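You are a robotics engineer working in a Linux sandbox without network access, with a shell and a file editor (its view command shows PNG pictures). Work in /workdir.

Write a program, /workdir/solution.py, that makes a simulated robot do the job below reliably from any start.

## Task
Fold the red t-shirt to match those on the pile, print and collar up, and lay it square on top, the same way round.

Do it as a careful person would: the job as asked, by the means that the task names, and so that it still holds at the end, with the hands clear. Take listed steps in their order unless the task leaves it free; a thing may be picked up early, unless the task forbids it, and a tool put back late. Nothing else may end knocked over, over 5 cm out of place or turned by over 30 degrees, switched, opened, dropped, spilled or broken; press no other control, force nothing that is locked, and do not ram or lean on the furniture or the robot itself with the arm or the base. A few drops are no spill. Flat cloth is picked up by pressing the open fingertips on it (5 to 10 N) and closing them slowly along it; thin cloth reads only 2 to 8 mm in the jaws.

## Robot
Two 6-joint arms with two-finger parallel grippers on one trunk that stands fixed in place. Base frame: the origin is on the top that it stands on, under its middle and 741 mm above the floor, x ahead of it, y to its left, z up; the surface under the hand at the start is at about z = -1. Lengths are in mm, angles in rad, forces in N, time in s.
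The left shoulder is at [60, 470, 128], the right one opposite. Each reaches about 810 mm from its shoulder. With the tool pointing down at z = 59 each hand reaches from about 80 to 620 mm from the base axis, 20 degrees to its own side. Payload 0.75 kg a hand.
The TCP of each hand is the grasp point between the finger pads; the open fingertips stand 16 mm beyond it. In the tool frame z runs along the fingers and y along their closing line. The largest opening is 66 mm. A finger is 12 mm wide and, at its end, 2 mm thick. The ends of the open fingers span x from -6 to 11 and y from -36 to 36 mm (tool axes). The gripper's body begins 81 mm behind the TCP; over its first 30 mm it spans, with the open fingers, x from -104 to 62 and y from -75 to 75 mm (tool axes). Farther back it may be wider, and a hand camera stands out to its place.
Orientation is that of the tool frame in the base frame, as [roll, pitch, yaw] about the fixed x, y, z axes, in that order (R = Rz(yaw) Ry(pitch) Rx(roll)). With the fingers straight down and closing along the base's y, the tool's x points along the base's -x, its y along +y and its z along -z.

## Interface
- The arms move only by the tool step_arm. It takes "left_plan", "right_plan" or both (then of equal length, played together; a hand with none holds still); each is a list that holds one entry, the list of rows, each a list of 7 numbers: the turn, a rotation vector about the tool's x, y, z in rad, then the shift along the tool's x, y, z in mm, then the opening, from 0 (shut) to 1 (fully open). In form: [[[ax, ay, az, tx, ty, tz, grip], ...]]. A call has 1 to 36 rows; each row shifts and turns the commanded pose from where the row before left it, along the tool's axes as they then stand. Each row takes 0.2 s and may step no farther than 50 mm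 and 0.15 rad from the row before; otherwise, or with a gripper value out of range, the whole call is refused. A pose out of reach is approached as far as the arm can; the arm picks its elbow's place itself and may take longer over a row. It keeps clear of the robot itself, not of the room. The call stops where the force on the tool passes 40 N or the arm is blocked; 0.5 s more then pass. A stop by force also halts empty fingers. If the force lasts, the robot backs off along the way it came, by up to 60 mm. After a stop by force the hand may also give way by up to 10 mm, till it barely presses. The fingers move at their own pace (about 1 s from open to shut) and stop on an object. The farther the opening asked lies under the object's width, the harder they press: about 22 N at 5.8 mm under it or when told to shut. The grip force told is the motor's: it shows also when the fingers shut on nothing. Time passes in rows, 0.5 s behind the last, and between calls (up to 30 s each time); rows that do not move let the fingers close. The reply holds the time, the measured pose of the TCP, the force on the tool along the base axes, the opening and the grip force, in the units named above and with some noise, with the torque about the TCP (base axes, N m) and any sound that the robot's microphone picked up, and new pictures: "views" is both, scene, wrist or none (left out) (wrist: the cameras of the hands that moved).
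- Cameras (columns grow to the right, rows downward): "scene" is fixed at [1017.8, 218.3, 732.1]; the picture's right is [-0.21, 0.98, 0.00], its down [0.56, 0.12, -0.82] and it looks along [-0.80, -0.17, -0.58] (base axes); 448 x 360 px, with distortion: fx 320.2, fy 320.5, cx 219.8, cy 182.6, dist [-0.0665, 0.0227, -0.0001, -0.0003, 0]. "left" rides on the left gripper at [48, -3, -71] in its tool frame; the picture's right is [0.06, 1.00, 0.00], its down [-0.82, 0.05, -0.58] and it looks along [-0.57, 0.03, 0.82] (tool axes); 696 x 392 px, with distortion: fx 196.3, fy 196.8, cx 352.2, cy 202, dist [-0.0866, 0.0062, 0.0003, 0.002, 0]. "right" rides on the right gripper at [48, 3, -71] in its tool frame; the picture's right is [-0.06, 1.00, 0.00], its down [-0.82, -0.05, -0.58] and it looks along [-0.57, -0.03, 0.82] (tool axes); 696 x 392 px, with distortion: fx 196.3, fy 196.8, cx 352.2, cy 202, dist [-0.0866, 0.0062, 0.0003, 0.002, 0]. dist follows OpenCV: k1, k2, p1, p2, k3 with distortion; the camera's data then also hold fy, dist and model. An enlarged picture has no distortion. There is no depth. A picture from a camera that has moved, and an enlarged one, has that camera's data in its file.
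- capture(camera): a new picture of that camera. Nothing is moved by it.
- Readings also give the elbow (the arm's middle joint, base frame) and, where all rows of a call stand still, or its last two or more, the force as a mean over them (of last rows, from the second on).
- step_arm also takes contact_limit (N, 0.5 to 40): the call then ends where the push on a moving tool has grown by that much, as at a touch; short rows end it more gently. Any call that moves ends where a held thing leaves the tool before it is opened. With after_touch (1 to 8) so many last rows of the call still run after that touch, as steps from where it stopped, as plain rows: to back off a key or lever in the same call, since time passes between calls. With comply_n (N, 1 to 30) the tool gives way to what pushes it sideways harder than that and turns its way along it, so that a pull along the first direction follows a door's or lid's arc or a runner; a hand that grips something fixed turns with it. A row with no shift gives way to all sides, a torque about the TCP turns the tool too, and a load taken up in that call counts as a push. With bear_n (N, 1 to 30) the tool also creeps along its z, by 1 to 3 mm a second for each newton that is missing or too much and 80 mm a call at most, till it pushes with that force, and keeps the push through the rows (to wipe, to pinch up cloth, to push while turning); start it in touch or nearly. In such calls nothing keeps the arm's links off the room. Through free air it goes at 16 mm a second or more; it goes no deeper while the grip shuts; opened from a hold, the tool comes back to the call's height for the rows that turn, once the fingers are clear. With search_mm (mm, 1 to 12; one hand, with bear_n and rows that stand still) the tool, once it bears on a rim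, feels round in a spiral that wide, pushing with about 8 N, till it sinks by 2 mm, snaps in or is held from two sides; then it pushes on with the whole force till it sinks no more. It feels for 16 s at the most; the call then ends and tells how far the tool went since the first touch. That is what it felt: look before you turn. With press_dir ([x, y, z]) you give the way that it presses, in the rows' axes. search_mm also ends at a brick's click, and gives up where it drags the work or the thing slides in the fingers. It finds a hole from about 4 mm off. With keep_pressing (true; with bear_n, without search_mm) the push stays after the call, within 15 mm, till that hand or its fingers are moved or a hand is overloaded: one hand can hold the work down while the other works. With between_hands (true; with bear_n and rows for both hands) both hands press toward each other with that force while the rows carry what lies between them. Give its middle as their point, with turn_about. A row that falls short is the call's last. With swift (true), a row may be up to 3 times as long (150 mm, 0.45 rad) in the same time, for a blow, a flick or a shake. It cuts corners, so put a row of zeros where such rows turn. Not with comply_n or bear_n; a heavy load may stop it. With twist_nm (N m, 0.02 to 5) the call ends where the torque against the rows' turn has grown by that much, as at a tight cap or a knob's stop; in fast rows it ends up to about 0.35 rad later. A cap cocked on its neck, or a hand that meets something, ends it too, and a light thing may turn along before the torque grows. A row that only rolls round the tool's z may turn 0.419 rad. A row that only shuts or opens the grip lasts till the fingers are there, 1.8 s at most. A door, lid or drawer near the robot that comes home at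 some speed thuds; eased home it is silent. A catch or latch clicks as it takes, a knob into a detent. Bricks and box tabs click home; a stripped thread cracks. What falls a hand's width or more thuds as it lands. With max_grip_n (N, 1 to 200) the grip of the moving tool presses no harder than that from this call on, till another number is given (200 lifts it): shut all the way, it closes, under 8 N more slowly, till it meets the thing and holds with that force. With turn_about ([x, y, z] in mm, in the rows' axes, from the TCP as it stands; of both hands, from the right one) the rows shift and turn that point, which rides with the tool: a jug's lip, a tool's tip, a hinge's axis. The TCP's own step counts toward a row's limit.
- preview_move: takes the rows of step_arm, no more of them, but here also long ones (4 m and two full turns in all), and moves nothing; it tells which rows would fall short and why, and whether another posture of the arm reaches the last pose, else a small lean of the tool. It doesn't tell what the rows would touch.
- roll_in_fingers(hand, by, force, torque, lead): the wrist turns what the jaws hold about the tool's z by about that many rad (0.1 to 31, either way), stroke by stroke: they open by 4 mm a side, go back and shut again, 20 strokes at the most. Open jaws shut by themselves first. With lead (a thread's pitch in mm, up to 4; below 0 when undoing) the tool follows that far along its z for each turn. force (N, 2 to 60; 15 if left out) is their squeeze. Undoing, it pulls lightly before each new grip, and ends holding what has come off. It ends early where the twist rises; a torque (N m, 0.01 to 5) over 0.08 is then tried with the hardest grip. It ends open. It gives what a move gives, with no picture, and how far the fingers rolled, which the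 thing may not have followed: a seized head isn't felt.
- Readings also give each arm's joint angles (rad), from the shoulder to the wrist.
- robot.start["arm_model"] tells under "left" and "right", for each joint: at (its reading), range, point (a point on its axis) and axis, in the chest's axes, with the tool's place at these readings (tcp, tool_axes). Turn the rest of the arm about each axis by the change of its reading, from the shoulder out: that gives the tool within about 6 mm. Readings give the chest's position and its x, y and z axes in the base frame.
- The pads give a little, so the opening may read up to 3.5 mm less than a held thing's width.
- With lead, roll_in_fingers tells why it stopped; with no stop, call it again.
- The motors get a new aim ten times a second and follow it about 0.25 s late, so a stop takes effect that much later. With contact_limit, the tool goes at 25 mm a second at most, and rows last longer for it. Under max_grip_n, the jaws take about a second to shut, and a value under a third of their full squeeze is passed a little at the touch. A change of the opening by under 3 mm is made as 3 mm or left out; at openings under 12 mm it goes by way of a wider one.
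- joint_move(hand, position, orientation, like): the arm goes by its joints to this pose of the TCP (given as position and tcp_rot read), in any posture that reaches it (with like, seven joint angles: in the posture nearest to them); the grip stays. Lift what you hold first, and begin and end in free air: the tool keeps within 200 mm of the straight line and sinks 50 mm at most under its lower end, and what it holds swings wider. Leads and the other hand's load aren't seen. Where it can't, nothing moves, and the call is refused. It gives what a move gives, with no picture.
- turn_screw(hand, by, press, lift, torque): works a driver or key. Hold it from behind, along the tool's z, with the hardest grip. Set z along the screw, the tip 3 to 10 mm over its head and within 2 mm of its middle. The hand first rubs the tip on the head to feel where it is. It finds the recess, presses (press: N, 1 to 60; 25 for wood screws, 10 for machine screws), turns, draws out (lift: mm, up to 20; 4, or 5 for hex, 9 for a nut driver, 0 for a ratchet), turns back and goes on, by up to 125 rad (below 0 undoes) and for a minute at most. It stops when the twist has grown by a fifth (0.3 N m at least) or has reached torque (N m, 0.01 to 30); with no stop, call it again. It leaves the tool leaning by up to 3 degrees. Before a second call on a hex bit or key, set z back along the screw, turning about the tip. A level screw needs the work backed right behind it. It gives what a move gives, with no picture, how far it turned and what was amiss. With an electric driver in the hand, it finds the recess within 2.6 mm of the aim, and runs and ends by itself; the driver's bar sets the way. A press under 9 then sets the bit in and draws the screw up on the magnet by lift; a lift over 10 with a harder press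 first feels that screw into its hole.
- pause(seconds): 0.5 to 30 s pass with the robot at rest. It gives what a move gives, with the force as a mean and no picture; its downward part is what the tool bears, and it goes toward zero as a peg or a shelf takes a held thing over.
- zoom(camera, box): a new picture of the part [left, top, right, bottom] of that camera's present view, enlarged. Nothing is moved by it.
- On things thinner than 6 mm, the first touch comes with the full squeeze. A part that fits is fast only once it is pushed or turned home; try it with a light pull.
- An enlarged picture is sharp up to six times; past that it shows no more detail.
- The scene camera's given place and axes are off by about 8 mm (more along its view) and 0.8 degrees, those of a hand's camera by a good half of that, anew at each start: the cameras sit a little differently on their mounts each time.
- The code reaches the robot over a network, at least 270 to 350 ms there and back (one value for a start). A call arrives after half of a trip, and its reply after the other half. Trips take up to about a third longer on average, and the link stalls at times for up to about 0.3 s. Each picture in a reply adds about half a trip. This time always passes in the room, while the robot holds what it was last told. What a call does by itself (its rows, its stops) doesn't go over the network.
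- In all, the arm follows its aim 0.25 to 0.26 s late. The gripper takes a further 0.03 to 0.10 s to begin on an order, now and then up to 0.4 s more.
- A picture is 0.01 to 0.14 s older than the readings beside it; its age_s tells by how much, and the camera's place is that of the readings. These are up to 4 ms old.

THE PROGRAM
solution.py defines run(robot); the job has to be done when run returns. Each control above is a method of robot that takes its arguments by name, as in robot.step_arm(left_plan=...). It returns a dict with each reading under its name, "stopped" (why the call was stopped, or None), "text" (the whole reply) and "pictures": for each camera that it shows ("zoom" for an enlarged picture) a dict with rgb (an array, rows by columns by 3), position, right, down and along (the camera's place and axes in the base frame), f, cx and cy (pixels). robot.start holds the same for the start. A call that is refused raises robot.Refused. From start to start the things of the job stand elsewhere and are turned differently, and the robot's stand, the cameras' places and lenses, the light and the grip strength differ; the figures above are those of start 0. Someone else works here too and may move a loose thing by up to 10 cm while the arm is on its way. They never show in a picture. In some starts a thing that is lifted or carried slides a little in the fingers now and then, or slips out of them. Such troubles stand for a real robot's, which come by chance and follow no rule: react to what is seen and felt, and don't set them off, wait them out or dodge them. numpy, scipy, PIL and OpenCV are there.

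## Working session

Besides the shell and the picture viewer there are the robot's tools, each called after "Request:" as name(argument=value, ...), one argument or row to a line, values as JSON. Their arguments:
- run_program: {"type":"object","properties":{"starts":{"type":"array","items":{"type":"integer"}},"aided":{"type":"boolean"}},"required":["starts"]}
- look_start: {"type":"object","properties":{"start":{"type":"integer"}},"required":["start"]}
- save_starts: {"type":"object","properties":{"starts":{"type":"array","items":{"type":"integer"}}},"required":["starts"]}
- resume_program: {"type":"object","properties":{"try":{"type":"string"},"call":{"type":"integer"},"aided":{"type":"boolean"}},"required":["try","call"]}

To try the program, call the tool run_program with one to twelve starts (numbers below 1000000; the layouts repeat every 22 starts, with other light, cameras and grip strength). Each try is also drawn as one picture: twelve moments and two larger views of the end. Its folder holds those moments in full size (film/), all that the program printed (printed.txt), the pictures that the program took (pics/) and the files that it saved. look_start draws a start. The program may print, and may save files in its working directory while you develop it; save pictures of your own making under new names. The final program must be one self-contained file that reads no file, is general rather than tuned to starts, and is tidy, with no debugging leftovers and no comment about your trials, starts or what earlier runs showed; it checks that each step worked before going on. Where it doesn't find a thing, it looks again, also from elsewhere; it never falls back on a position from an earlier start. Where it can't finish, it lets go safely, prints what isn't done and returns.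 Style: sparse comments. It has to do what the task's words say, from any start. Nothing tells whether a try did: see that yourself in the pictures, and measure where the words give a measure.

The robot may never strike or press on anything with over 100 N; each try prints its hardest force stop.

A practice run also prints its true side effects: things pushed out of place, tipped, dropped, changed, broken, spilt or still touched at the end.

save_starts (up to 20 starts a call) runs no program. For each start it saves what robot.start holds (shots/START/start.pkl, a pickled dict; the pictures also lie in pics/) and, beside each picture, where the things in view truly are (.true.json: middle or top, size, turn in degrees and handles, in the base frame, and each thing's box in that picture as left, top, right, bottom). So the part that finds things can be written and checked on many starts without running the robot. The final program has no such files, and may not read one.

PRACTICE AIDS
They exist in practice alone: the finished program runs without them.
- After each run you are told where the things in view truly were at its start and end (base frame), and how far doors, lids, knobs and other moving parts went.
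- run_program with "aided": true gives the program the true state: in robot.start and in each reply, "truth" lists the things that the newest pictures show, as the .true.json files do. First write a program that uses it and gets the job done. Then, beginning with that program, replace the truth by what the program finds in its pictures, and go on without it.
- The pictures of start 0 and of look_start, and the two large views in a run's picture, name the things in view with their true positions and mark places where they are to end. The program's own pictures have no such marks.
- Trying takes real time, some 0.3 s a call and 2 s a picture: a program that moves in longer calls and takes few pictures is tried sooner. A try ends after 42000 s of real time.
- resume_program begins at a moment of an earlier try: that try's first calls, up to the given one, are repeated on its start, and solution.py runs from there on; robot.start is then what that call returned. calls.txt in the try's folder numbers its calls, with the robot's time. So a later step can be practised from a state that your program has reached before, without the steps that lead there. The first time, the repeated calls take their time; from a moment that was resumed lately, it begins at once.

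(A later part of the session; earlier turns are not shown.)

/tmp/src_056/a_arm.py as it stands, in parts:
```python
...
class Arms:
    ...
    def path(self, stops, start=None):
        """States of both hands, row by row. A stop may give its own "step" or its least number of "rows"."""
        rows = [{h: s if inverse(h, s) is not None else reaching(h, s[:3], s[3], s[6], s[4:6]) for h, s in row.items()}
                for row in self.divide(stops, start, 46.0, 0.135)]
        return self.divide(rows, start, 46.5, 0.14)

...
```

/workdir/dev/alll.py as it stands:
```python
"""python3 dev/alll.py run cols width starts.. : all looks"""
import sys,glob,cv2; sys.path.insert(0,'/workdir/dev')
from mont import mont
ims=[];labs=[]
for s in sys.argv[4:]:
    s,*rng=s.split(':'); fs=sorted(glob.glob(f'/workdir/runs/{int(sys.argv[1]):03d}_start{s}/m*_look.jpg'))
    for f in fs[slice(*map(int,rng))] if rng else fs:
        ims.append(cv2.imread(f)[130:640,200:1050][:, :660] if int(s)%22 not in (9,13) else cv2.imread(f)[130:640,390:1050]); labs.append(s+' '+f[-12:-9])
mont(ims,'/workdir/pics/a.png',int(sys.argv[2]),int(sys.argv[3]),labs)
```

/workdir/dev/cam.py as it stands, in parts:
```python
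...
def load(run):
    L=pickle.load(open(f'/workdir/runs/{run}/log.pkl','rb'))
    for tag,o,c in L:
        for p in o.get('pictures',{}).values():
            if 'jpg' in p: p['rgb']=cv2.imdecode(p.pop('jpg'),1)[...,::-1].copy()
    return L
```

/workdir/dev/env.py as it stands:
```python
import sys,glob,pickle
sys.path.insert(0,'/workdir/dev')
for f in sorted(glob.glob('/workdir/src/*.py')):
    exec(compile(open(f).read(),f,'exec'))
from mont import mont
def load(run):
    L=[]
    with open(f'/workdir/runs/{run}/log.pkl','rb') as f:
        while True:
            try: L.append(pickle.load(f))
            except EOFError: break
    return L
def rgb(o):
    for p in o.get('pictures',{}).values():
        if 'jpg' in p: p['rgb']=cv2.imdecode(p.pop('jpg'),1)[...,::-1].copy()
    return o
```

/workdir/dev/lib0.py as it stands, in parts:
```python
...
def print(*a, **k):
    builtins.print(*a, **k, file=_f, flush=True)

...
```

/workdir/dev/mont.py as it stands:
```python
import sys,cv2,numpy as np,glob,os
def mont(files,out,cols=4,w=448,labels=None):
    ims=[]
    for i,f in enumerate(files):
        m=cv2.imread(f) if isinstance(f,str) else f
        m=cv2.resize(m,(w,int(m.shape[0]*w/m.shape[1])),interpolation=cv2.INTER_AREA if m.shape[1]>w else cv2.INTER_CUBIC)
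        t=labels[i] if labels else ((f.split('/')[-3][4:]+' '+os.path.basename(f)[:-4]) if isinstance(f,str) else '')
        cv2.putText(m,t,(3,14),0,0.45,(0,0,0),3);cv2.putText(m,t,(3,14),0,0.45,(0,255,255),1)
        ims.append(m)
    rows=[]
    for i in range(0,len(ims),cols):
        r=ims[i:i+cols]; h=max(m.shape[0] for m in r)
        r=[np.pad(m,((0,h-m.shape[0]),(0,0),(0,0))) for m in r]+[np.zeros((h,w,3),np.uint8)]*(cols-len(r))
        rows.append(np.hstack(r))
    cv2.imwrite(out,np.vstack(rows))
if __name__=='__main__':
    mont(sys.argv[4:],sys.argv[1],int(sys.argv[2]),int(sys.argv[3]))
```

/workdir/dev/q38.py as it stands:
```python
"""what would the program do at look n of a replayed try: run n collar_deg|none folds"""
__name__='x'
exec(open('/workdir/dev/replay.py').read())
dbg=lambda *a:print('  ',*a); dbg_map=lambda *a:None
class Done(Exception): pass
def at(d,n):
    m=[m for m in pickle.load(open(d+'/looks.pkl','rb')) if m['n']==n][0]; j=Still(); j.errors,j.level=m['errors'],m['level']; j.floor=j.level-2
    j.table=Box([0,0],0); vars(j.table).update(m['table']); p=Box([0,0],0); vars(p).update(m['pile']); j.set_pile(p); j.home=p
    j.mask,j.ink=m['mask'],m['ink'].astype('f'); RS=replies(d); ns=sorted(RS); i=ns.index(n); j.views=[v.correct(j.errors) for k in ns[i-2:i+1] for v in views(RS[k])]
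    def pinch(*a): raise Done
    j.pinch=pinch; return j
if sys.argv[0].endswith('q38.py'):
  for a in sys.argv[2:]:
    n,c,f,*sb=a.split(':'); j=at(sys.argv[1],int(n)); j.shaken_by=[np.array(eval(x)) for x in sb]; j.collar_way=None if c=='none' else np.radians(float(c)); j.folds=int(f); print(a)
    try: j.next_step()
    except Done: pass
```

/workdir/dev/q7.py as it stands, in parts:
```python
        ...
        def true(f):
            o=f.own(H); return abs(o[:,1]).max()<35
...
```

Request:
run_program(
  starts=[2290,2292,2294,2299,2300,2302,2304,2306,2307,2309,2319],
)

```text
start 2290: the program ran to its end; ended at 390 s after 104 calls; force stops 0; side effects: none; picture: runs/056_start2290/film.png
truly, at the start (base frame, mm): red t-shirt middle [293.0, -13.0, 25.0], its own corners (two of the hem, then the upper outer ends) [[359.0, -59.0, -3.0], [313.0, 10.0, 0.0], [334.0, 63.0, -3.0], [314.0, -116.0, -3.0]], the middle of its top edge [208.0, 44.0, 5.0], 18% lying open; folded red t-shirt middle [367.0, 448.0, 27.0], turned 106.0 degrees; folded red t-shirt middle [357.0, 437.0, 6.0], turned 103.0 degrees
truly, at the end (base frame, mm): red t-shirt middle [390.0, 440.0, 51.0], its own corners (two of the hem, then the upper outer ends) [[331.0, 375.0, 41.0], [325.0, 475.0, 47.0], [353.0, 425.0, 56.0], [374.0, 368.0, 54.0]], the middle of its top edge [261.0, 415.0, 39.0], 31% lying open; folded red t-shirt middle [375.0, 436.0, 27.0], turned 100.0 degrees; folded red t-shirt middle [363.0, 435.0, 6.0], turned 99.0 degrees
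The shirt lies folded on the pile.

start 2292: the program ran to its end; ended at 365 s after 99 calls; force stops 0; side effects: none; picture: runs/056_start2292/film.png
truly, at the start (base frame, mm): red t-shirt middle [364.0, -283.0, 23.0], its own corners (two of the hem, then the upper outer ends) [[437.0, -317.0, -5.0], [380.0, -256.0, -2.0], [391.0, -201.0, -6.0], [403.0, -380.0, -6.0]], the middle of its top edge [271.0, -241.0, 2.0], 18% lying open; folded red t-shirt middle [322.0, 112.0, 24.0], turned 86.0 degrees; folded red t-shirt middle [312.0, 115.0, 3.0], turned 83.0 degrees
truly, at the end (base frame, mm): red t-shirt middle [336.0, 120.0, 50.0], its own corners (two of the hem, then the upper outer ends) [[250.0, 74.0, 40.0], [270.0, 175.0, 41.0], [300.0, 99.0, 60.0], [330.0, 78.0, 46.0]], the middle of its top edge [218.0, 106.0, 36.0], 28% lying open
The shirt lies folded on the pile.

start 2294: the program ran to its end; ended at 393 s after 104 calls; force stops 0; side effects: none; picture: runs/056_start2294/film.png
truly, at the start (base frame, mm): red t-shirt middle [352.0, -207.0, 21.0], its own corners (two of the hem, then the upper outer ends) [[432.0, -218.0, -8.0], [360.0, -177.0, -5.0], [354.0, -121.0, -8.0], [418.0, -289.0, -8.0]], the middle of its top edge [251.0, -195.0, 0.0], 18% lying open; folded red t-shirt middle [243.0, 210.0, 22.0], turned 118.0 degrees; folded red t-shirt middle [236.0, 201.0, 1.0], turned 116.0 degrees
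truly, at the end (base frame, mm): red t-shirt middle [255.0, 228.0, 46.0], its own corners (two of the hem, then the upper outer ends) [[199.0, 168.0, 37.0], [173.0, 258.0, 43.0], [193.0, 180.0, 47.0], [238.0, 166.0, 46.0]], the middle of its top edge [133.0, 186.0, 23.0], 30% lying open; folded red t-shirt middle [254.0, 227.0, 22.0], turned 112.0 degrees; folded red t-shirt middle [246.0, 217.0, 1.0], turned 110.0 degrees
The shirt lies folded on the pile.

start 2299: the program ran to its end; ended at 374 s after 99 calls; force stops 0; side effects: none; picture: runs/056_start2299/film.png
truly, at the start (base frame, mm): red t-shirt middle [331.0, -61.0, 21.0], its own corners (two of the hem, then the upper outer ends) [[411.0, -61.0, -7.0], [334.0, -30.0, -4.0], [320.0, 25.0, -8.0], [407.0, -133.0, -8.0]], the middle of its top edge [229.0, -63.0, 0.0], 18% lying open; folded red t-shirt middle [325.0, 448.0, 22.0], turned 92.0 degrees; folded red t-shirt middle [316.0, 447.0, 1.0], turned 89.0 degrees
truly, at the end (base frame, mm): red t-shirt middle [346.0, 443.0, 46.0], its own corners (two of the hem, then the upper outer ends) [[265.0, 388.0, 41.0], [286.0, 521.0, 40.0], [362.0, 461.0, 37.0], [313.0, 346.0, 42.0]], the middle of its top edge [217.0, 472.0, 34.0], 32% lying open; folded red t-shirt middle [329.0, 441.0, 22.0], turned 85.0 degrees; folded red t-shirt middle [324.0, 455.0, 1.0], turned 84.0 degrees
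The shirt lies folded on the pile.

start 2300: the program ran to its end; ended at 426 s after 110 calls; force stops 0; side effects: none; picture: runs/056_start2300/film.png
truly, at the start (base frame, mm): red t-shirt middle [153.0, 218.0, 20.0], its own corners (two of the hem, then the upper outer ends) [[81.0, 253.0, -8.0], [137.0, 192.0, -5.0], [125.0, 136.0, -9.0], [116.0, 316.0, -9.0]], the middle of its top edge [246.0, 175.0, -1.0], 18% lying open; folded red t-shirt middle [150.0, -248.0, 21.0], turned -93.0 degrees; folded red t-shirt middle [159.0, -246.0, 0.0], turned -95.0 degrees
truly, at the end (base frame, mm): red t-shirt middle [146.0, -235.0, 46.0], its own corners (two of the hem, then the upper outer ends) [[235.0, -203.0, 37.0], [206.0, -337.0, 42.0], [107.0, -315.0, 55.0], [219.0, -247.0, 37.0]], the middle of its top edge [266.0, -281.0, 33.0], 29% lying open; folded red t-shirt middle [159.0, -229.0, 21.0], turned -99.0 degrees; folded red t-shirt middle [159.0, -231.0, 0.0], turned -99.0 degrees
The shirt lies folded on the pile.

start 2302: the program ran to its end; ended at 437 s after 121 calls; force stops 0; side effects: none; picture: runs/056_start2302/film.png
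truly, at the start (base frame, mm): red t-shirt middle [228.0, -171.0, 26.0], its own corners (two of the hem, then the upper outer ends) [[307.0, -158.0, -2.0], [227.0, -140.0, 1.0], [205.0, -87.0, -3.0], [314.0, -230.0, -3.0]], the middle of its top edge [127.0, -188.0, 5.0], 18% lying open; folded red t-shirt middle [230.0, 196.0, 27.0], turned 60.0 degrees; folded red t-shirt middle [220.0, 193.0, 6.0], turned 57.0 degrees
truly, at the end (base frame, mm): red t-shirt middle [235.0, 168.0, 53.0], its own corners (two of the hem, then the upper outer ends) [[156.0, 171.0, 52.0], [204.0, 238.0, 57.0], [171.0, 186.0, 47.0], [195.0, 139.0, 51.0]], the middle of its top edge [111.0, 198.0, 37.0], 29% lying open; folded red t-shirt middle [231.0, 181.0, 27.0], turned 68.0 degrees; folded red t-shirt middle [227.0, 185.0, 6.0], turned 68.0 degrees
The shirt lies folded on the pile.

start 2304: the program ran to its end; ended at 370 s after 99 calls; force stops 0; side effects: none; picture: runs/056_start2304/film.png
truly, at the start (base frame, mm): red t-shirt middle [402.0, -169.0, 28.0], its own corners (two of the hem, then the upper outer ends) [[480.0, -190.0, 0.0], [413.0, -141.0, 3.0], [414.0, -84.0, -1.0], [458.0, -259.0, -1.0]], the middle of its top edge [303.0, -145.0, 7.0], 17% lying open; folded red t-shirt middle [349.0, 290.0, 29.0], turned 67.0 degrees; folded red t-shirt middle [339.0, 287.0, 8.0], turned 64.0 degrees
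truly, at the end (base frame, mm): red t-shirt middle [361.0, 286.0, 54.0], its own corners (two of the hem, then the upper outer ends) [[263.0, 279.0, 58.0], [304.0, 351.0, 62.0], [373.0, 280.0, 45.0], [321.0, 276.0, 49.0]], the middle of its top edge [247.0, 334.0, 41.0], 30% lying open; folded red t-shirt middle [352.0, 292.0, 29.0], turned 64.0 degrees; folded red t-shirt middle [344.0, 292.0, 8.0], turned 62.0 degrees
The shirt lies folded on the pile.

start 2306: the program ran to its end; ended at 384 s after 108 calls; force stops 0; side effects: none; picture: runs/056_start2306/film.png
truly, at the start (base frame, mm): red t-shirt middle [410.0, -240.0, 26.0], its own corners (two of the hem, then the upper outer ends) [[484.0, -270.0, -2.0], [424.0, -213.0, 1.0], [432.0, -157.0, -3.0], [454.0, -335.0, -3.0]], the middle of its top edge [314.0, -204.0, 5.0], 18% lying open; folded red t-shirt middle [294.0, 277.0, 27.0], turned 107.0 degrees; folded red t-shirt middle [284.0, 264.0, 6.0], turned 105.0 degrees
truly, at the end (base frame, mm): red t-shirt middle [308.0, 275.0, 50.0], its own corners (two of the hem, then the upper outer ends) [[234.0, 223.0, 46.0], [228.0, 313.0, 54.0], [234.0, 238.0, 48.0], [286.0, 281.0, 43.0]], the middle of its top edge [188.0, 252.0, 39.0], 30% lying open; folded red t-shirt middle [301.0, 275.0, 27.0], turned 105.0 degrees; folded red t-shirt middle [289.0, 267.0, 6.0], turned 103.0 degrees
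The shirt lies folded on the pile.

start 2307: the program ran to its end; ended at 439 s after 121 calls; force stops 0; side effects: none; picture: runs/056_start2307/film.png
truly, at the start (base frame, mm): red t-shirt middle [260.0, -254.0, 20.0], its own corners (two of the hem, then the upper outer ends) [[336.0, -279.0, -8.0], [273.0, -226.0, -5.0], [278.0, -169.0, -8.0], [309.0, -346.0, -8.0]], the middle of its top edge [163.0, -222.0, 0.0], 18% lying open; folded red t-shirt middle [285.0, 202.0, 22.0], turned 120.0 degrees; folded red t-shirt middle [279.0, 194.0, 1.0], turned 117.0 degrees
truly, at the end (base frame, mm): red t-shirt middle [292.0, 213.0, 48.0], its own corners (two of the hem, then the upper outer ends) [[233.0, 161.0, 40.0], [208.0, 262.0, 42.0], [225.0, 169.0, 48.0], [289.0, 191.0, 48.0]], the middle of its top edge [184.0, 156.0, 29.0], 29% lying open; folded red t-shirt middle [291.0, 218.0, 22.0], turned 117.0 degrees; folded red t-shirt middle [280.0, 218.0, 1.0], turned 115.0 degrees
The shirt lies folded on the pile.

start 2309: the program ran to its end; ended at 792 s after 204 calls; force stops 0; side effects: none; picture: runs/056_start2309/film.png
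truly, at the start (base frame, mm): red t-shirt middle [388.0, -104.0, 25.0], its own corners (two of the hem, then the upper outer ends) [[450.0, -154.0, -3.0], [410.0, -82.0, 0.0], [433.0, -31.0, -3.0], [402.0, -208.0, -3.0]], the middle of its top edge [307.0, -41.0, 5.0], 18% lying open; folded red t-shirt middle [314.0, 346.0, 27.0], turned 118.0 degrees; folded red t-shirt middle [307.0, 338.0, 6.0], turned 116.0 degrees
truly, at the end (base frame, mm): red t-shirt middle [338.0, 340.0, 51.0], its own corners (two of the hem, then the upper outer ends) [[277.0, 258.0, 50.0], [272.0, 363.0, 47.0], [321.0, 294.0, 61.0], [334.0, 302.0, 45.0]], the middle of its top edge [219.0, 311.0, 39.0], 28% lying open; folded red t-shirt middle [330.0, 338.0, 27.0], turned 102.0 degrees; folded red t-shirt middle [318.0, 333.0, 6.0], turned 100.0 degrees
The shirt lies folded on the pile.

start 2319: the program ran to its end; ended at 352 s after 91 calls; force stops 0; side effects: none; picture: runs/056_start2319/film.png
truly, at the start (base frame, mm): red t-shirt middle [117.0, 153.0, 26.0], its own corners (two of the hem, then the upper outer ends) [[39.0, 171.0, -2.0], [107.0, 124.0, 1.0], [108.0, 67.0, -3.0], [59.0, 241.0, -3.0]], the middle of its top edge [217.0, 132.0, 6.0], 18% lying open; folded red t-shirt middle [219.0, -259.0, 28.0], turned -104.0 degrees; folded red t-shirt middle [229.0, -260.0, 7.0], turned -106.0 degrees
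truly, at the end (base frame, mm): red t-shirt middle [205.0, -267.0, 53.0], its own corners (two of the hem, then the upper outer ends) [[286.0, -247.0, 45.0], [268.0, -321.0, 50.0], [186.0, -345.0, 58.0], [227.0, -280.0, 45.0]], the middle of its top edge [329.0, -283.0, 40.0], 28% lying open; folded red t-shirt middle [219.0, -259.0, 28.0], turned -104.0 degrees; folded red t-shirt middle [229.0, -260.0, 7.0], turned -106.0 degrees
The shirt lies folded on the pile.
```

```bash
cd /workdir && (python3 dev/replay.py runs/056_start229* runs/056_start2300 runs/056_start2302 2>&1 | tail -3) & (cd /workdir; python3 dev/replay.py runs/056_start230[4679] runs/056_start2319 2>&1 | tail -3); wait; cd /workdir; grep -H TOP runs/056_*/verbose.txt | cut -c15-18,31-; python3 dev/q48.py 056 2290:367,448,106:375,436,100 2292:322,112,86:325,118,86 2294:243,210,118:254,227,112 2299:325,448,92:329,441,85 2300:150,-248,-93:159,-229,-99 2302:230,196,60:231,181,68 2304:349,290,67:352,292,64 2306:294,277,107:301,275,105 2307:285,202,120:291,218,117 2309:314,346,118:330,338,102 2319:219,-259,-104:219,-259,-104
```

```text
  upper = line - np.arccos((UPPER_ARM ** 2 + span ** 2 - FOREARM ** 2) / (2 * UPPER_ARM * span))
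/workdir/src/a_arm.py:113: RuntimeWarning: invalid value encountered in arccos
  fore = line + np.arccos((FOREARM ** 2 + span ** 2 - UPPER_ARM ** 2) / (2 * FOREARM * span))
2290:TOP [  1. -10.] 220 233 2 64 [ 8. 33.] [11. 12. 16.  4.]
2292:TOP [4. 1.] 219 221 3 68 [13. 38.] [ 6. 12. -2.  5.]
2294:TOP [ -7. -11.] 209 209 -3 68 [-4. 40.] [ 14.   3.   4. -15.]
2299:TOP [ 2. -7.] 236 232 1 64 [10. 33.] [18. 21. 14.  4.]
2300:TOP [ 1. -8.] 214 222 -2 66 [-2. 25.] [ 3. 11.  4. -5.]
2302:TOP [-4. -6.] 213 220 2 72 [-7. 42.] [ 9.  0.  4. -2.]
2304:TOP [-3. -4.] 226 226 3 64 [10. 35.] [16. 12.  5.  9.]
2306:TOP [-7. -8.] 216 224 -3 64 [-6. 35.] [12.  5. 10. -5.]
2307:TOP [-8.  3.] 211 230 -3 68 [-10.  49.] [ 7.  4. -3.  8.]
2309:TOP [-1.  0.] 207 236 5 64 [12. 43.] [ 5.  6.  6. 13.]
2319:TOP [  2. -10.] 205 223 4 64 [-0. 25.] [1. 1. 7. 3.]
2290 centre [  2. -11.] 216x255 1deg beyond [10.  9. 17. -1.] h 66.0
2292 centre [ 3. -3.] 216x235 8deg beyond [11. 13.  3.  4.] h 68.0
2294 centre [ 0. -3.] 213x234 -1deg beyond [12.  9.  1. -5.] h 66.0
2299 centre [ 6. -9.] 230x247 3deg beyond [13. 20. 12. -1.] h 66.0
2300 centre [ 8. -5.] 237x239 -1deg beyond [ 6. 29.  6. -1.] h 62.0
2302 centre [-5. -2.] 221x236 0deg beyond [14. -0. -1.  8.] h 70.0
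2304 centre [-1. -3.] 229x236 5deg beyond [13. 13. -1.  3.] h 64.0
2306 centre [-3. -4.] 223x238 -3deg beyond [ 6. 12.  4. -1.] h 64.0
2307 centre [-3.  2.] 214x244 0deg beyond [11.  5. -1.  7.] h 68.0
2309 centre [ 1. -3.] 209x244 4deg beyond [0. 4. 4. 4.] h 68.0
2319 centre [ 3. -4.] 214x235 5deg beyond [ 0. 20.  2.  3.] h 64.0/workdir/src/a_arm.py:112: RuntimeWarning: invalid value encountered in arccos
  upper = line - np.arccos((UPPER_ARM ** 2 + span ** 2 - FOREARM ** 2) / (2 * UPPER_ARM * span))
/workdir/src/a_arm.py:113: RuntimeWarning: invalid value encountered in arccos
  fore = line + np.arccos((FOREARM ** 2 + span ** 2 - UPPER_ARM ** 2) / (2 * FOREARM * span))
```

View /workdir/pics/a.png

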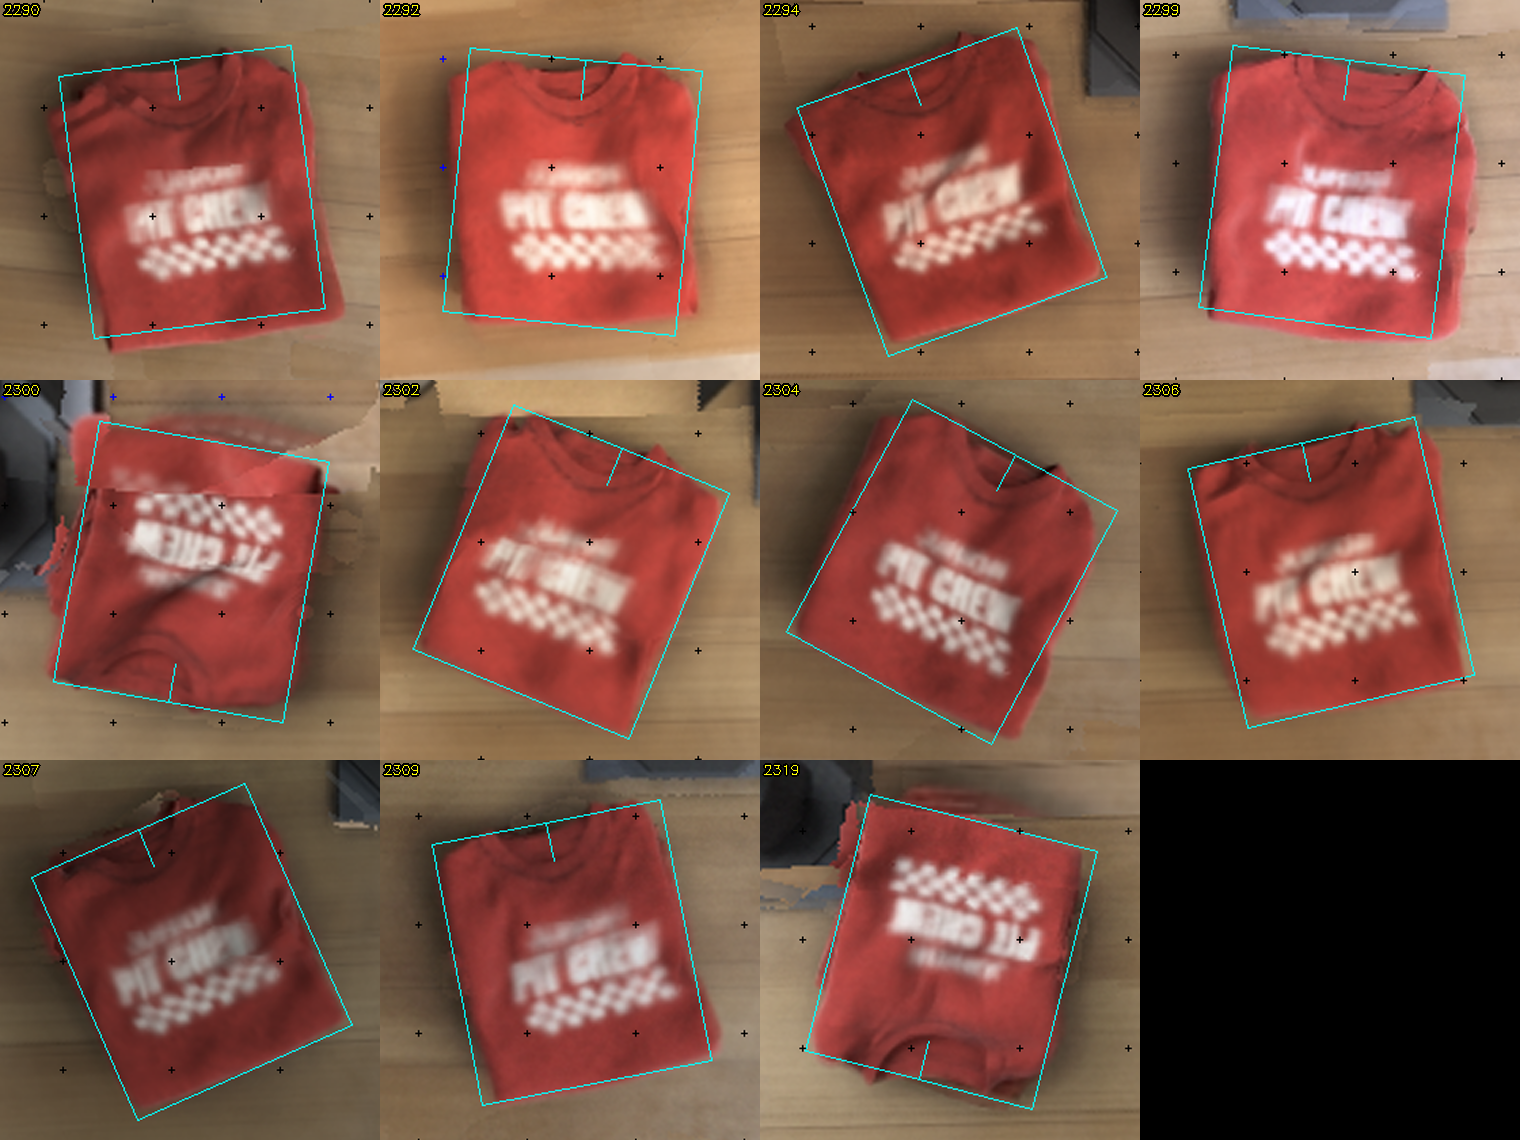

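```bash
cd /workdir && python3 dev/alll.py 56 7 220 2309 && cp pics/a.png pics/c.png && python3 - <<'E'
import sys,glob,cv2; sys.path.insert(0,'dev')
from mont import mont
ims=[];labs=[]
for s in (2300,2294):
    d=f'runs/056_start{s}/'
    ims.append(cv2.imread(sorted(glob.glob(d+'film/11*.png'))[-1])[:,70:570]); labs.append(f'{s} film')
    ims.append(cv2.imread(sorted(glob.glob(d+'pics/*scene.png'))[-1])); labs.append('scene')
    ims.append(cv2.imread(sorted(glob.glob(d+'pics/*'+('right' if s==2300 else 'left')+'.png'))[-4])[:,100:590]); labs.append('wrist')
mont([cv2.resize(i,(500,400),interpolation=cv2.INTER_CUBIC) for i in ims],'pics/b.png',3,500,labs)
E
cat runs/056_start2300/verbose.txt | tail -4
```

```text
look 106 area 47100.0 pile [ 229. -231.] -7 207 231
look 122 area 0.0 pile [ 229. -231.] -7 207 231
TOP [ 1. -8.] 214 222 -2 66 [-2. 25.] [ 3. 11.  4. -5.]
look 131 area 0.0 pile [ 159. -229.] -8 207 231
```

View /workdir/pics/b.png

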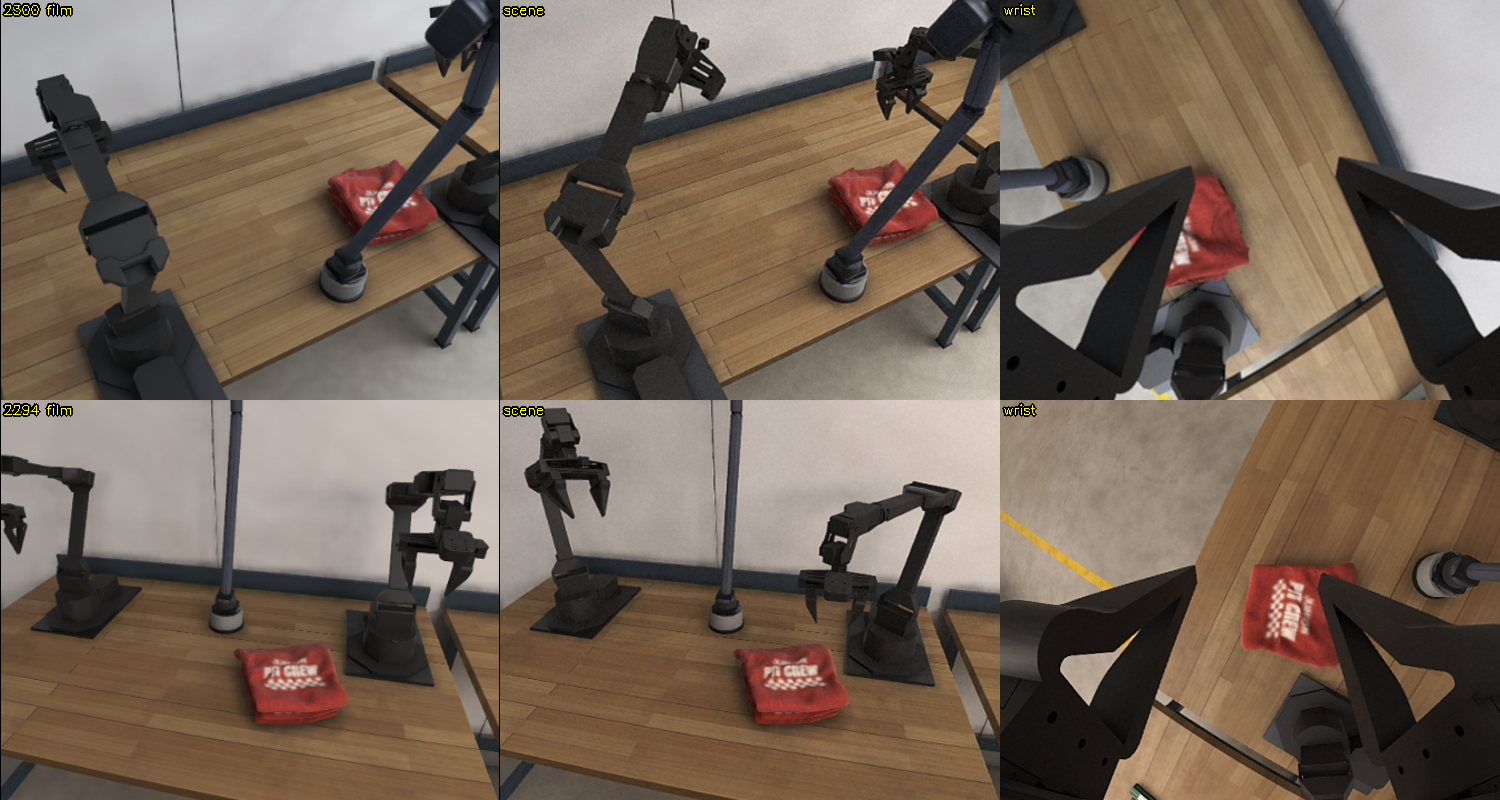

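View /workdir/pics/c.png

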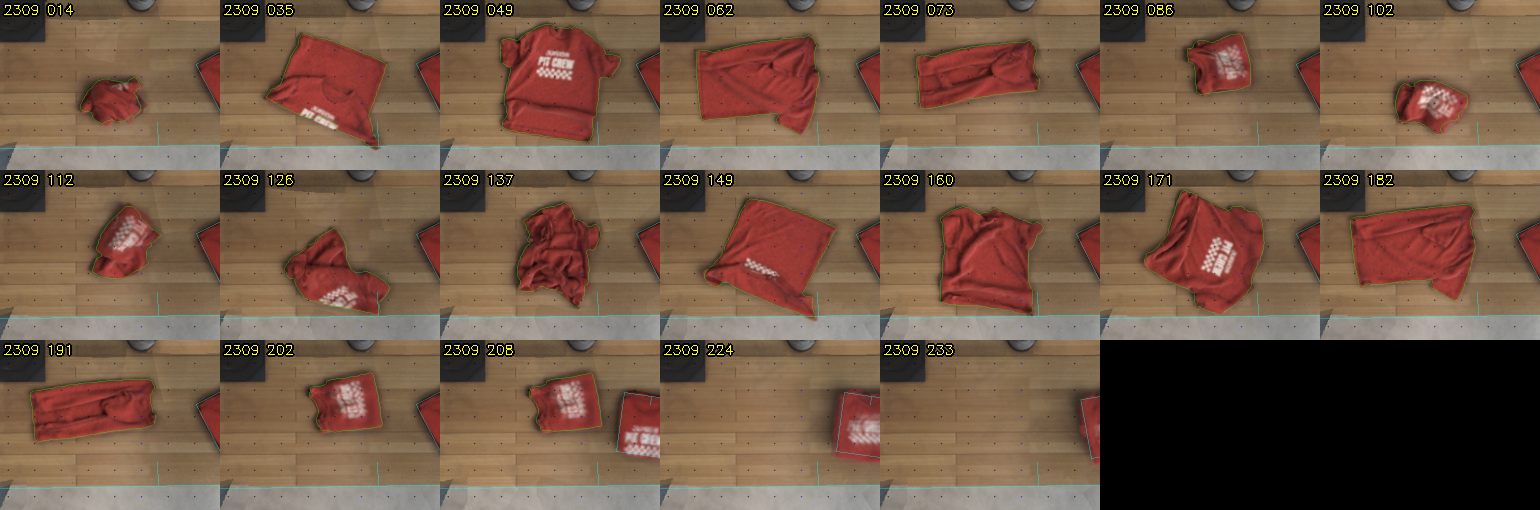

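Request:
save_starts(
  starts=[2320,2342,2364,2386,2408,2430,2452,2474],
)

```text
shots/2320: start.pkl, pics/000_scene.true.json, pics/000_right.true.json, pics/000_left.true.json
shots/2342: start.pkl, pics/000_scene.true.json, pics/000_right.true.json, pics/000_left.true.json
shots/2364: start.pkl, pics/000_scene.true.json, pics/000_right.true.json, pics/000_left.true.json
shots/2386: start.pkl, pics/000_scene.true.json, pics/000_right.true.json, pics/000_left.true.json
shots/2408: start.pkl, pics/000_scene.true.json, pics/000_right.true.json, pics/000_left.true.json
shots/2430: start.pkl, pics/000_scene.true.json, pics/000_right.true.json, pics/000_left.true.json
shots/2452: start.pkl, pics/000_scene.true.json, pics/000_right.true.json, pics/000_left.true.json
shots/2474: start.pkl, pics/000_scene.true.json, pics/000_right.true.json, pics/000_left.true.json
```

```bash
cd /workdir && python3 - <<'E'
import json
for s in (2320,2342,2364,2386,2408,2430,2452,2474):
    T=json.load(open(f'shots/{s}/pics/000_scene.true.json'))['things']; print(s,[t['centre'][:2] for t in T if 'fold' in t['name']][:1])
E
md5sum solution.py
```

```text
2320 [[311.0, 380.0]]
2342 [[311.0, 380.0]]
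2364 [[311.0, 380.0]]
2386 [[311.0, 380.0]]
2408 [[311.0, 380.0]]
2430 [[311.0, 380.0]]
2452 [[163.0, 228.0]]
2474 [[163.0, 228.0]]
9329163f4a2449b5c31ef877ff00ec55  solution.py
```

Request:
run_program(
  starts=[2310,2311,2313,2315,2317,2318,2452,2323,2325,2327,2330],
)

```text
start 2310: the program ran to its end; ended at 331 s after 82 calls; force stops 0; side effects: none; picture: runs/058_start2310/film.png
truly, at the start (base frame, mm): red t-shirt middle [428.0, -251.0, 28.0], its own corners (two of the hem, then the upper outer ends) [[504.0, -277.0, -1.0], [441.0, -223.0, 2.0], [446.0, -166.0, -1.0], [477.0, -344.0, -1.0]], the middle of its top edge [331.0, -220.0, 7.0], 18% lying open; folded red t-shirt middle [290.0, 248.0, 29.0], turned 80.0 degrees; folded red t-shirt middle [281.0, 252.0, 8.0], turned 77.0 degrees
truly, at the end (base frame, mm): red t-shirt middle [290.0, 248.0, 53.0], its own corners (two of the hem, then the upper outer ends) [[210.0, 226.0, 52.0], [246.0, 308.0, 48.0], [215.0, 263.0, 45.0], [266.0, 202.0, 66.0]], the middle of its top edge [165.0, 256.0, 35.0], 29% lying open; folded red t-shirt middle [290.0, 247.0, 29.0], turned 80.0 degrees; folded red t-shirt middle [281.0, 252.0, 8.0], turned 77.0 degrees
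The shirt lies folded on the pile.

start 2311: the program ran to its end; ended at 508 s after 138 calls; force stops 0; side effects: none; picture: runs/058_start2311/film.png
truly, at the start (base frame, mm): red t-shirt middle [130.0, 227.0, 20.0], its own corners (two of the hem, then the upper outer ends) [[54.0, 256.0, -8.0], [116.0, 200.0, -5.0], [109.0, 143.0, -9.0], [84.0, 322.0, -9.0]], the middle of its top edge [226.0, 193.0, -1.0], 18% lying open; folded red t-shirt middle [272.0, -225.0, 21.0], turned -78.0 degrees; folded red t-shirt middle [283.0, -214.0, 0.0], turned -81.0 degrees
truly, at the end (base frame, mm): red t-shirt middle [269.0, -239.0, 46.0], its own corners (two of the hem, then the upper outer ends) [[309.0, -155.0, 50.0], [348.0, -332.0, 32.0], [285.0, -254.0, 38.0], [285.0, -213.0, 46.0]], the middle of its top edge [399.0, -198.0, 33.0], 31% lying open; folded red t-shirt middle [285.0, -237.0, 21.0], turned -71.0 degrees; folded red t-shirt middle [295.0, -230.0, 0.0], turned -73.0 degrees
The shirt lies folded on the pile.

start 2313: the program ran to its end; ended at 417 s after 116 calls; force stops 0; side effects: none; picture: runs/058_start2313/film.png
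truly, at the start (base frame, mm): red t-shirt middle [319.0, -258.0, 22.0], its own corners (two of the hem, then the upper outer ends) [[399.0, -271.0, -6.0], [328.0, -229.0, -3.0], [323.0, -172.0, -6.0], [383.0, -342.0, -6.0]], the middle of its top edge [219.0, -244.0, 2.0], 18% lying open; folded red t-shirt middle [402.0, 345.0, 24.0], turned 113.0 degrees; folded red t-shirt middle [394.0, 337.0, 3.0], turned 111.0 degrees
truly, at the end (base frame, mm): red t-shirt middle [420.0, 360.0, 48.0], its own corners (two of the hem, then the upper outer ends) [[350.0, 284.0, 38.0], [334.0, 401.0, 36.0], [393.0, 345.0, 39.0], [444.0, 288.0, 46.0]], the middle of its top edge [295.0, 326.0, 29.0], 29% lying open; folded red t-shirt middle [418.0, 353.0, 24.0], turned 108.0 degrees; folded red t-shirt middle [405.0, 346.0, 3.0], turned 106.0 degrees
The shirt lies folded on the pile.

start 2315: the program ran to its end; ended at 667 s after 177 calls; force stops 0; side effects: none; picture: runs/058_start2315/film.png
truly, at the start (base frame, mm): red t-shirt middle [278.0, -218.0, 25.0], its own corners (two of the hem, then the upper outer ends) [[357.0, -202.0, -3.0], [275.0, -187.0, 0.0], [251.0, -136.0, -3.0], [367.0, -273.0, -3.0]], the middle of its top edge [178.0, -240.0, 5.0], 18% lying open; folded red t-shirt middle [262.0, 222.0, 27.0], turned 97.0 degrees; folded red t-shirt middle [250.0, 214.0, 6.0], turned 95.0 degrees
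truly, at the end (base frame, mm): red t-shirt middle [281.0, 220.0, 50.0], its own corners (two of the hem, then the upper outer ends) [[214.0, 159.0, 47.0], [218.0, 305.0, 46.0], [227.0, 163.0, 53.0], [256.0, 204.0, 43.0]], the middle of its top edge [145.0, 230.0, 32.0], 30% lying open; folded red t-shirt middle [271.0, 232.0, 27.0], turned 94.0 degrees; folded red t-shirt middle [263.0, 227.0, 6.0], turned 91.0 degrees
The shirt lies folded on the pile.

start 2317: the program ran to its end; ended at 419 s after 112 calls; force stops 0; side effects: none; picture: runs/058_start2317/film.png
truly, at the start (base frame, mm): red t-shirt middle [339.0, -201.0, 23.0], its own corners (two of the hem, then the upper outer ends) [[403.0, -250.0, -5.0], [360.0, -179.0, -2.0], [382.0, -127.0, -5.0], [356.0, -305.0, -5.0]], the middle of its top edge [256.0, -141.0, 3.0], 18% lying open; folded red t-shirt middle [357.0, 224.0, 25.0], turned 107.0 degrees; folded red t-shirt middle [348.0, 212.0, 4.0], turned 105.0 degrees
truly, at the end (base frame, mm): red t-shirt middle [359.0, 211.0, 48.0], its own corners (two of the hem, then the upper outer ends) [[291.0, 175.0, 46.0], [292.0, 264.0, 54.0], [280.0, 190.0, 48.0], [359.0, 144.0, 47.0]], the middle of its top edge [231.0, 181.0, 27.0], 30% lying open; folded red t-shirt middle [353.0, 213.0, 25.0], turned 98.0 degrees; folded red t-shirt middle [342.0, 207.0, 4.0], turned 95.0 degrees
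The shirt lies folded on the pile.

start 2318: the program ran to its end; ended at 374 s after 99 calls; force stops 0; side effects: none; picture: runs/058_start2318/film.png
truly, at the start (base frame, mm): red t-shirt middle [250.0, -8.0, 30.0], its own corners (two of the hem, then the upper outer ends) [[327.0, -29.0, 2.0], [261.0, 21.0, 5.0], [263.0, 78.0, 1.0], [304.0, -98.0, 1.0]], the middle of its top edge [151.0, 18.0, 9.0], 18% lying open; folded red t-shirt middle [367.0, 366.0, 31.0], turned 66.0 degrees; folded red t-shirt middle [357.0, 366.0, 10.0], turned 64.0 degrees
truly, at the end (base frame, mm): red t-shirt middle [376.0, 365.0, 55.0], its own corners (two of the hem, then the upper outer ends) [[294.0, 338.0, 46.0], [349.0, 436.0, 61.0], [322.0, 389.0, 56.0], [320.0, 312.0, 58.0]], the middle of its top edge [257.0, 411.0, 43.0], 32% lying open; folded red t-shirt middle [368.0, 369.0, 31.0], turned 63.0 degrees; folded red t-shirt middle [359.0, 372.0, 10.0], turned 62.0 degrees
The shirt lies folded on the pile.

start 2452: the program ran to its end; ended at 483 s after 125 calls; force stops 0; side effects: none; picture: runs/058_start2452/film.png
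truly, at the start (base frame, mm): red t-shirt middle [193.0, -137.0, 29.0], its own corners (two of the hem, then the upper outer ends) [[273.0, -146.0, 0.0], [200.0, -107.0, 3.0], [193.0, -50.0, 0.0], [261.0, -217.0, 0.0]], the middle of its top edge [92.0, -127.0, 8.0], 17% lying open; folded red t-shirt middle [163.0, 228.0, 30.0], turned 103.0 degrees; folded red t-shirt middle [153.0, 215.0, 9.0], turned 100.0 degrees
truly, at the end (base frame, mm): red t-shirt middle [170.0, 221.0, 54.0], its own corners (two of the hem, then the upper outer ends) [[108.0, 162.0, 47.0], [122.0, 262.0, 43.0], [114.0, 189.0, 49.0], [167.0, 119.0, 52.0]], the middle of its top edge [35.0, 217.0, 38.0], 30% lying open; folded red t-shirt middle [162.0, 223.0, 30.0], turned 101.0 degrees; folded red t-shirt middle [153.0, 219.0, 9.0], turned 98.0 degrees
The shirt lies folded on the pile.

start 2323: the program ran to its end; ended at 503 s after 136 calls; force stops 0; side effects: none; picture: runs/058_start2323/film.png
truly, at the start (base frame, mm): red t-shirt middle [127.0, 137.0, 27.0], its own corners (two of the hem, then the upper outer ends) [[53.0, 168.0, -1.0], [112.0, 110.0, 2.0], [104.0, 54.0, -1.0], [84.0, 233.0, -1.0]], the middle of its top edge [222.0, 99.0, 7.0], 18% lying open; folded red t-shirt middle [155.0, -247.0, 29.0], turned -125.0 degrees; folded red t-shirt middle [165.0, -245.0, 8.0], turned -127.0 degrees
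truly, at the end (base frame, mm): red t-shirt middle [163.0, -234.0, 53.0], its own corners (two of the hem, then the upper outer ends) [[237.0, -218.0, 41.0], [202.0, -314.0, 47.0], [158.0, -255.0, 49.0], [225.0, -242.0, 40.0]], the middle of its top edge [276.0, -308.0, 31.0], 31% lying open; folded red t-shirt middle [171.0, -231.0, 29.0], turned -112.0 degrees; folded red t-shirt middle [174.0, -235.0, 8.0], turned -116.0 degrees
The shirt lies folded on the pile.

start 2325: the program ran to its end; ended at 376 s after 99 calls; force stops 0; side effects: none; picture: runs/058_start2325/film.png
truly, at the start (base frame, mm): red t-shirt middle [323.0, -111.0, 27.0], its own corners (two of the hem, then the upper outer ends) [[402.0, -128.0, -2.0], [333.0, -82.0, 1.0], [332.0, -25.0, -2.0], [383.0, -198.0, -2.0]], the middle of its top edge [223.0, -91.0, 6.0], 18% lying open; folded red t-shirt middle [395.0, 464.0, 28.0], turned 88.0 degrees; folded red t-shirt middle [386.0, 462.0, 7.0], turned 86.0 degrees
truly, at the end (base frame, mm): red t-shirt middle [401.0, 470.0, 52.0], its own corners (two of the hem, then the upper outer ends) [[313.0, 410.0, 45.0], [332.0, 522.0, 50.0], [371.0, 449.0, 45.0], [373.0, 410.0, 54.0]], the middle of its top edge [282.0, 477.0, 40.0], 30% lying open; folded red t-shirt middle [394.0, 466.0, 28.0], turned 86.0 degrees; folded red t-shirt middle [386.0, 473.0, 7.0], turned 85.0 degrees
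The shirt lies folded on the pile.

start 2327: the program ran to its end; ended at 377 s after 103 calls; force stops 0; side effects: none; picture: runs/058_start2327/film.png
truly, at the start (base frame, mm): red t-shirt middle [269.0, -83.0, 27.0], its own corners (two of the hem, then the upper outer ends) [[330.0, -135.0, -2.0], [292.0, -62.0, 1.0], [317.0, -11.0, -2.0], [280.0, -187.0, -2.0]], the middle of its top edge [191.0, -18.0, 6.0], 18% lying open; folded red t-shirt middle [337.0, 330.0, 28.0], turned 67.0 degrees; folded red t-shirt middle [327.0, 330.0, 7.0], turned 64.0 degrees
truly, at the end (base frame, mm): red t-shirt middle [336.0, 313.0, 52.0], its own corners (two of the hem, then the upper outer ends) [[271.0, 309.0, 55.0], [313.0, 374.0, 45.0], [254.0, 382.0, 42.0], [293.0, 264.0, 56.0]], the middle of its top edge [221.0, 366.0, 37.0], 31% lying open; folded red t-shirt middle [335.0, 322.0, 28.0], turned 64.0 degrees; folded red t-shirt middle [326.0, 325.0, 7.0], turned 63.0 degrees
The shirt lies folded on the pile.

start 2330: the simulator could not run this start; take another
```

```bash
cd /workdir && (python3 -W ignore dev/replay.py runs/058_start231[01357] 2>&1 | tail -3) & (cd /workdir; python3 -W ignore dev/replay.py runs/058_start2318 runs/058_start2452 runs/058_start232[357] 2>&1 | tail -3); wait; cd /workdir; grep -H TOP runs/058_*/verbose.txt | cut -c15-18,31-; python3 -W ignore dev/q48.py 058 2310:290,248,80:290,247,80 2311:272,-225,-78:285,-237,-71 2313:402,345,113:418,353,108 2315:262,222,97:271,232,94 2317:357,224,107:353,213,98 2318:367,366,66:368,369,63 2452:163,228,103:162,223,101 2323:155,-247,-125:171,-231,-112 2325:395,464,88:394,466,86 2327:337,330,67:335,322,64; for f in runs/05[68]_*/verbose.txt; do echo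 ${f:14:4} $(awk '/^look/{printf "%d ",$4/1000}' $f); done
```

```text
2310:TOP [-1. -0.] 207 226 2 64 [-3. 47.] [9. 9. 1. 8.]
2311:TOP [-6. -4.] 214 227 -1 72 [-27.  37.] [13. -3.  6. -3.]
2313:TOP [ 3. -6.] 214 222 -4 66 [ 8. 38.] [-0. 16.  7.  8.]
2313:TOP [ 1. -5.] 211 223 -4 66 [-1. 38.] [ 2. 12.  8.  2.]
2315:TOP [-8. -1.] 214 246 3 62 [11. 38.] [12.  1. 11. 11.]
2317:TOP [-3. -5.] 208 238 -1 62 [-6. 40.] [10.  5. 13.  5.]
2318:TOP [-0. -3.] 228 238 5 62 [11. 41.] [22. 15.  7.  8.]
2323:TOP [ 0. -8.] 217 227 -2 68 [ 0. 34.] [ 9. 10.  8. -5.]
2325:TOP [-1. -3.] 228 228 3 62 [17. 40.] [16. 14.  6. 10.]
2327:TOP [-11.  -2.] 229 236 -2 60 [-2. 48.] [24.  5.  9. 10.]
2452:TOP [-2.  0.] 215 245 -4 62 [ 6. 40.] [ 8.  7. 11. 12.]
2310 centre [-1.  2.] 211x236 2deg beyond [ 7.  9. -4.  6.] h 64.0
2311 centre [-2. -3.] 222x248 0deg beyond [11.  2.  7.  4.] h 70.0
2313 centre [ 8. -2.] 211x239 -2deg beyond [-5. 16.  1.  1.] h 66.0
2315 centre [-10.  -1.] 218x248 1deg beyond [13. -2.  5.  4.] h 62.0
2317 centre [-1. -4.] 211x244 -2deg beyond [7. 2. 8. 2.] h 62.0
2318 centre [ 3. -4.] 232x250 5deg beyond [23. 18.  8.  4.] h 68.0
2452 centre [-6. -1.] 226x246 -3deg beyond [20. 10.  5.  6.] h 62.0
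2323 centre [7. 0.] 235x245 -2deg beyond [ 7. 25.  4.  5.] h 68.0
2325 centre [-1. -2.] 234x240 0deg beyond [16. 11.  2.  3.] h 62.0
2327 centre [-6. -2.] 229x245 -1deg beyond [17.  8.  4.  8.] h 62.0
2290 27 107 146 130 91 52 51 0 0
2292 29 28 111 122 133 90 47 0 0
2294 29 28 106 150 133 87 47 0 0
2299 28 109 144 131 95 55 55 0 0
2300 28 119 139 140 133 88 47 47 0 0
2302 28 29 106 118 131 86 47 47 0 0 0
2304 27 106 140 126 91 49 49 0 0
2306 28 109 142 129 88 46 45 0 0
2307 29 29 109 115 134 86 46 47 0 0 0
2309 28 109 145 129 86 42 38 43 68 80 128 121 131 127 87 46 46 0 0
2319 28 119 132 142 135 87 46 0
2310 27 110 140 130 86 46 0
2311 28 31 47 124 142 117 124 143 125 88 49 0 0
2313 28 109 138 133 91 48 48 0 0 0
2315 29 28 109 125 118 119 121 136 94 116 144 129 93 48 0 0
2317 28 27 108 143 135 88 49 49 0 0
2318 27 106 127 131 91 52 52 0 0
2323 30 30 122 143 132 135 90 49 49 0 0 0 0
2325 28 108 141 128 91 48 48 0 0
2327 28 105 125 122 90 49 48 0 0
2452 29 28 108 122 132 88 88 47 47 0 0 0
```

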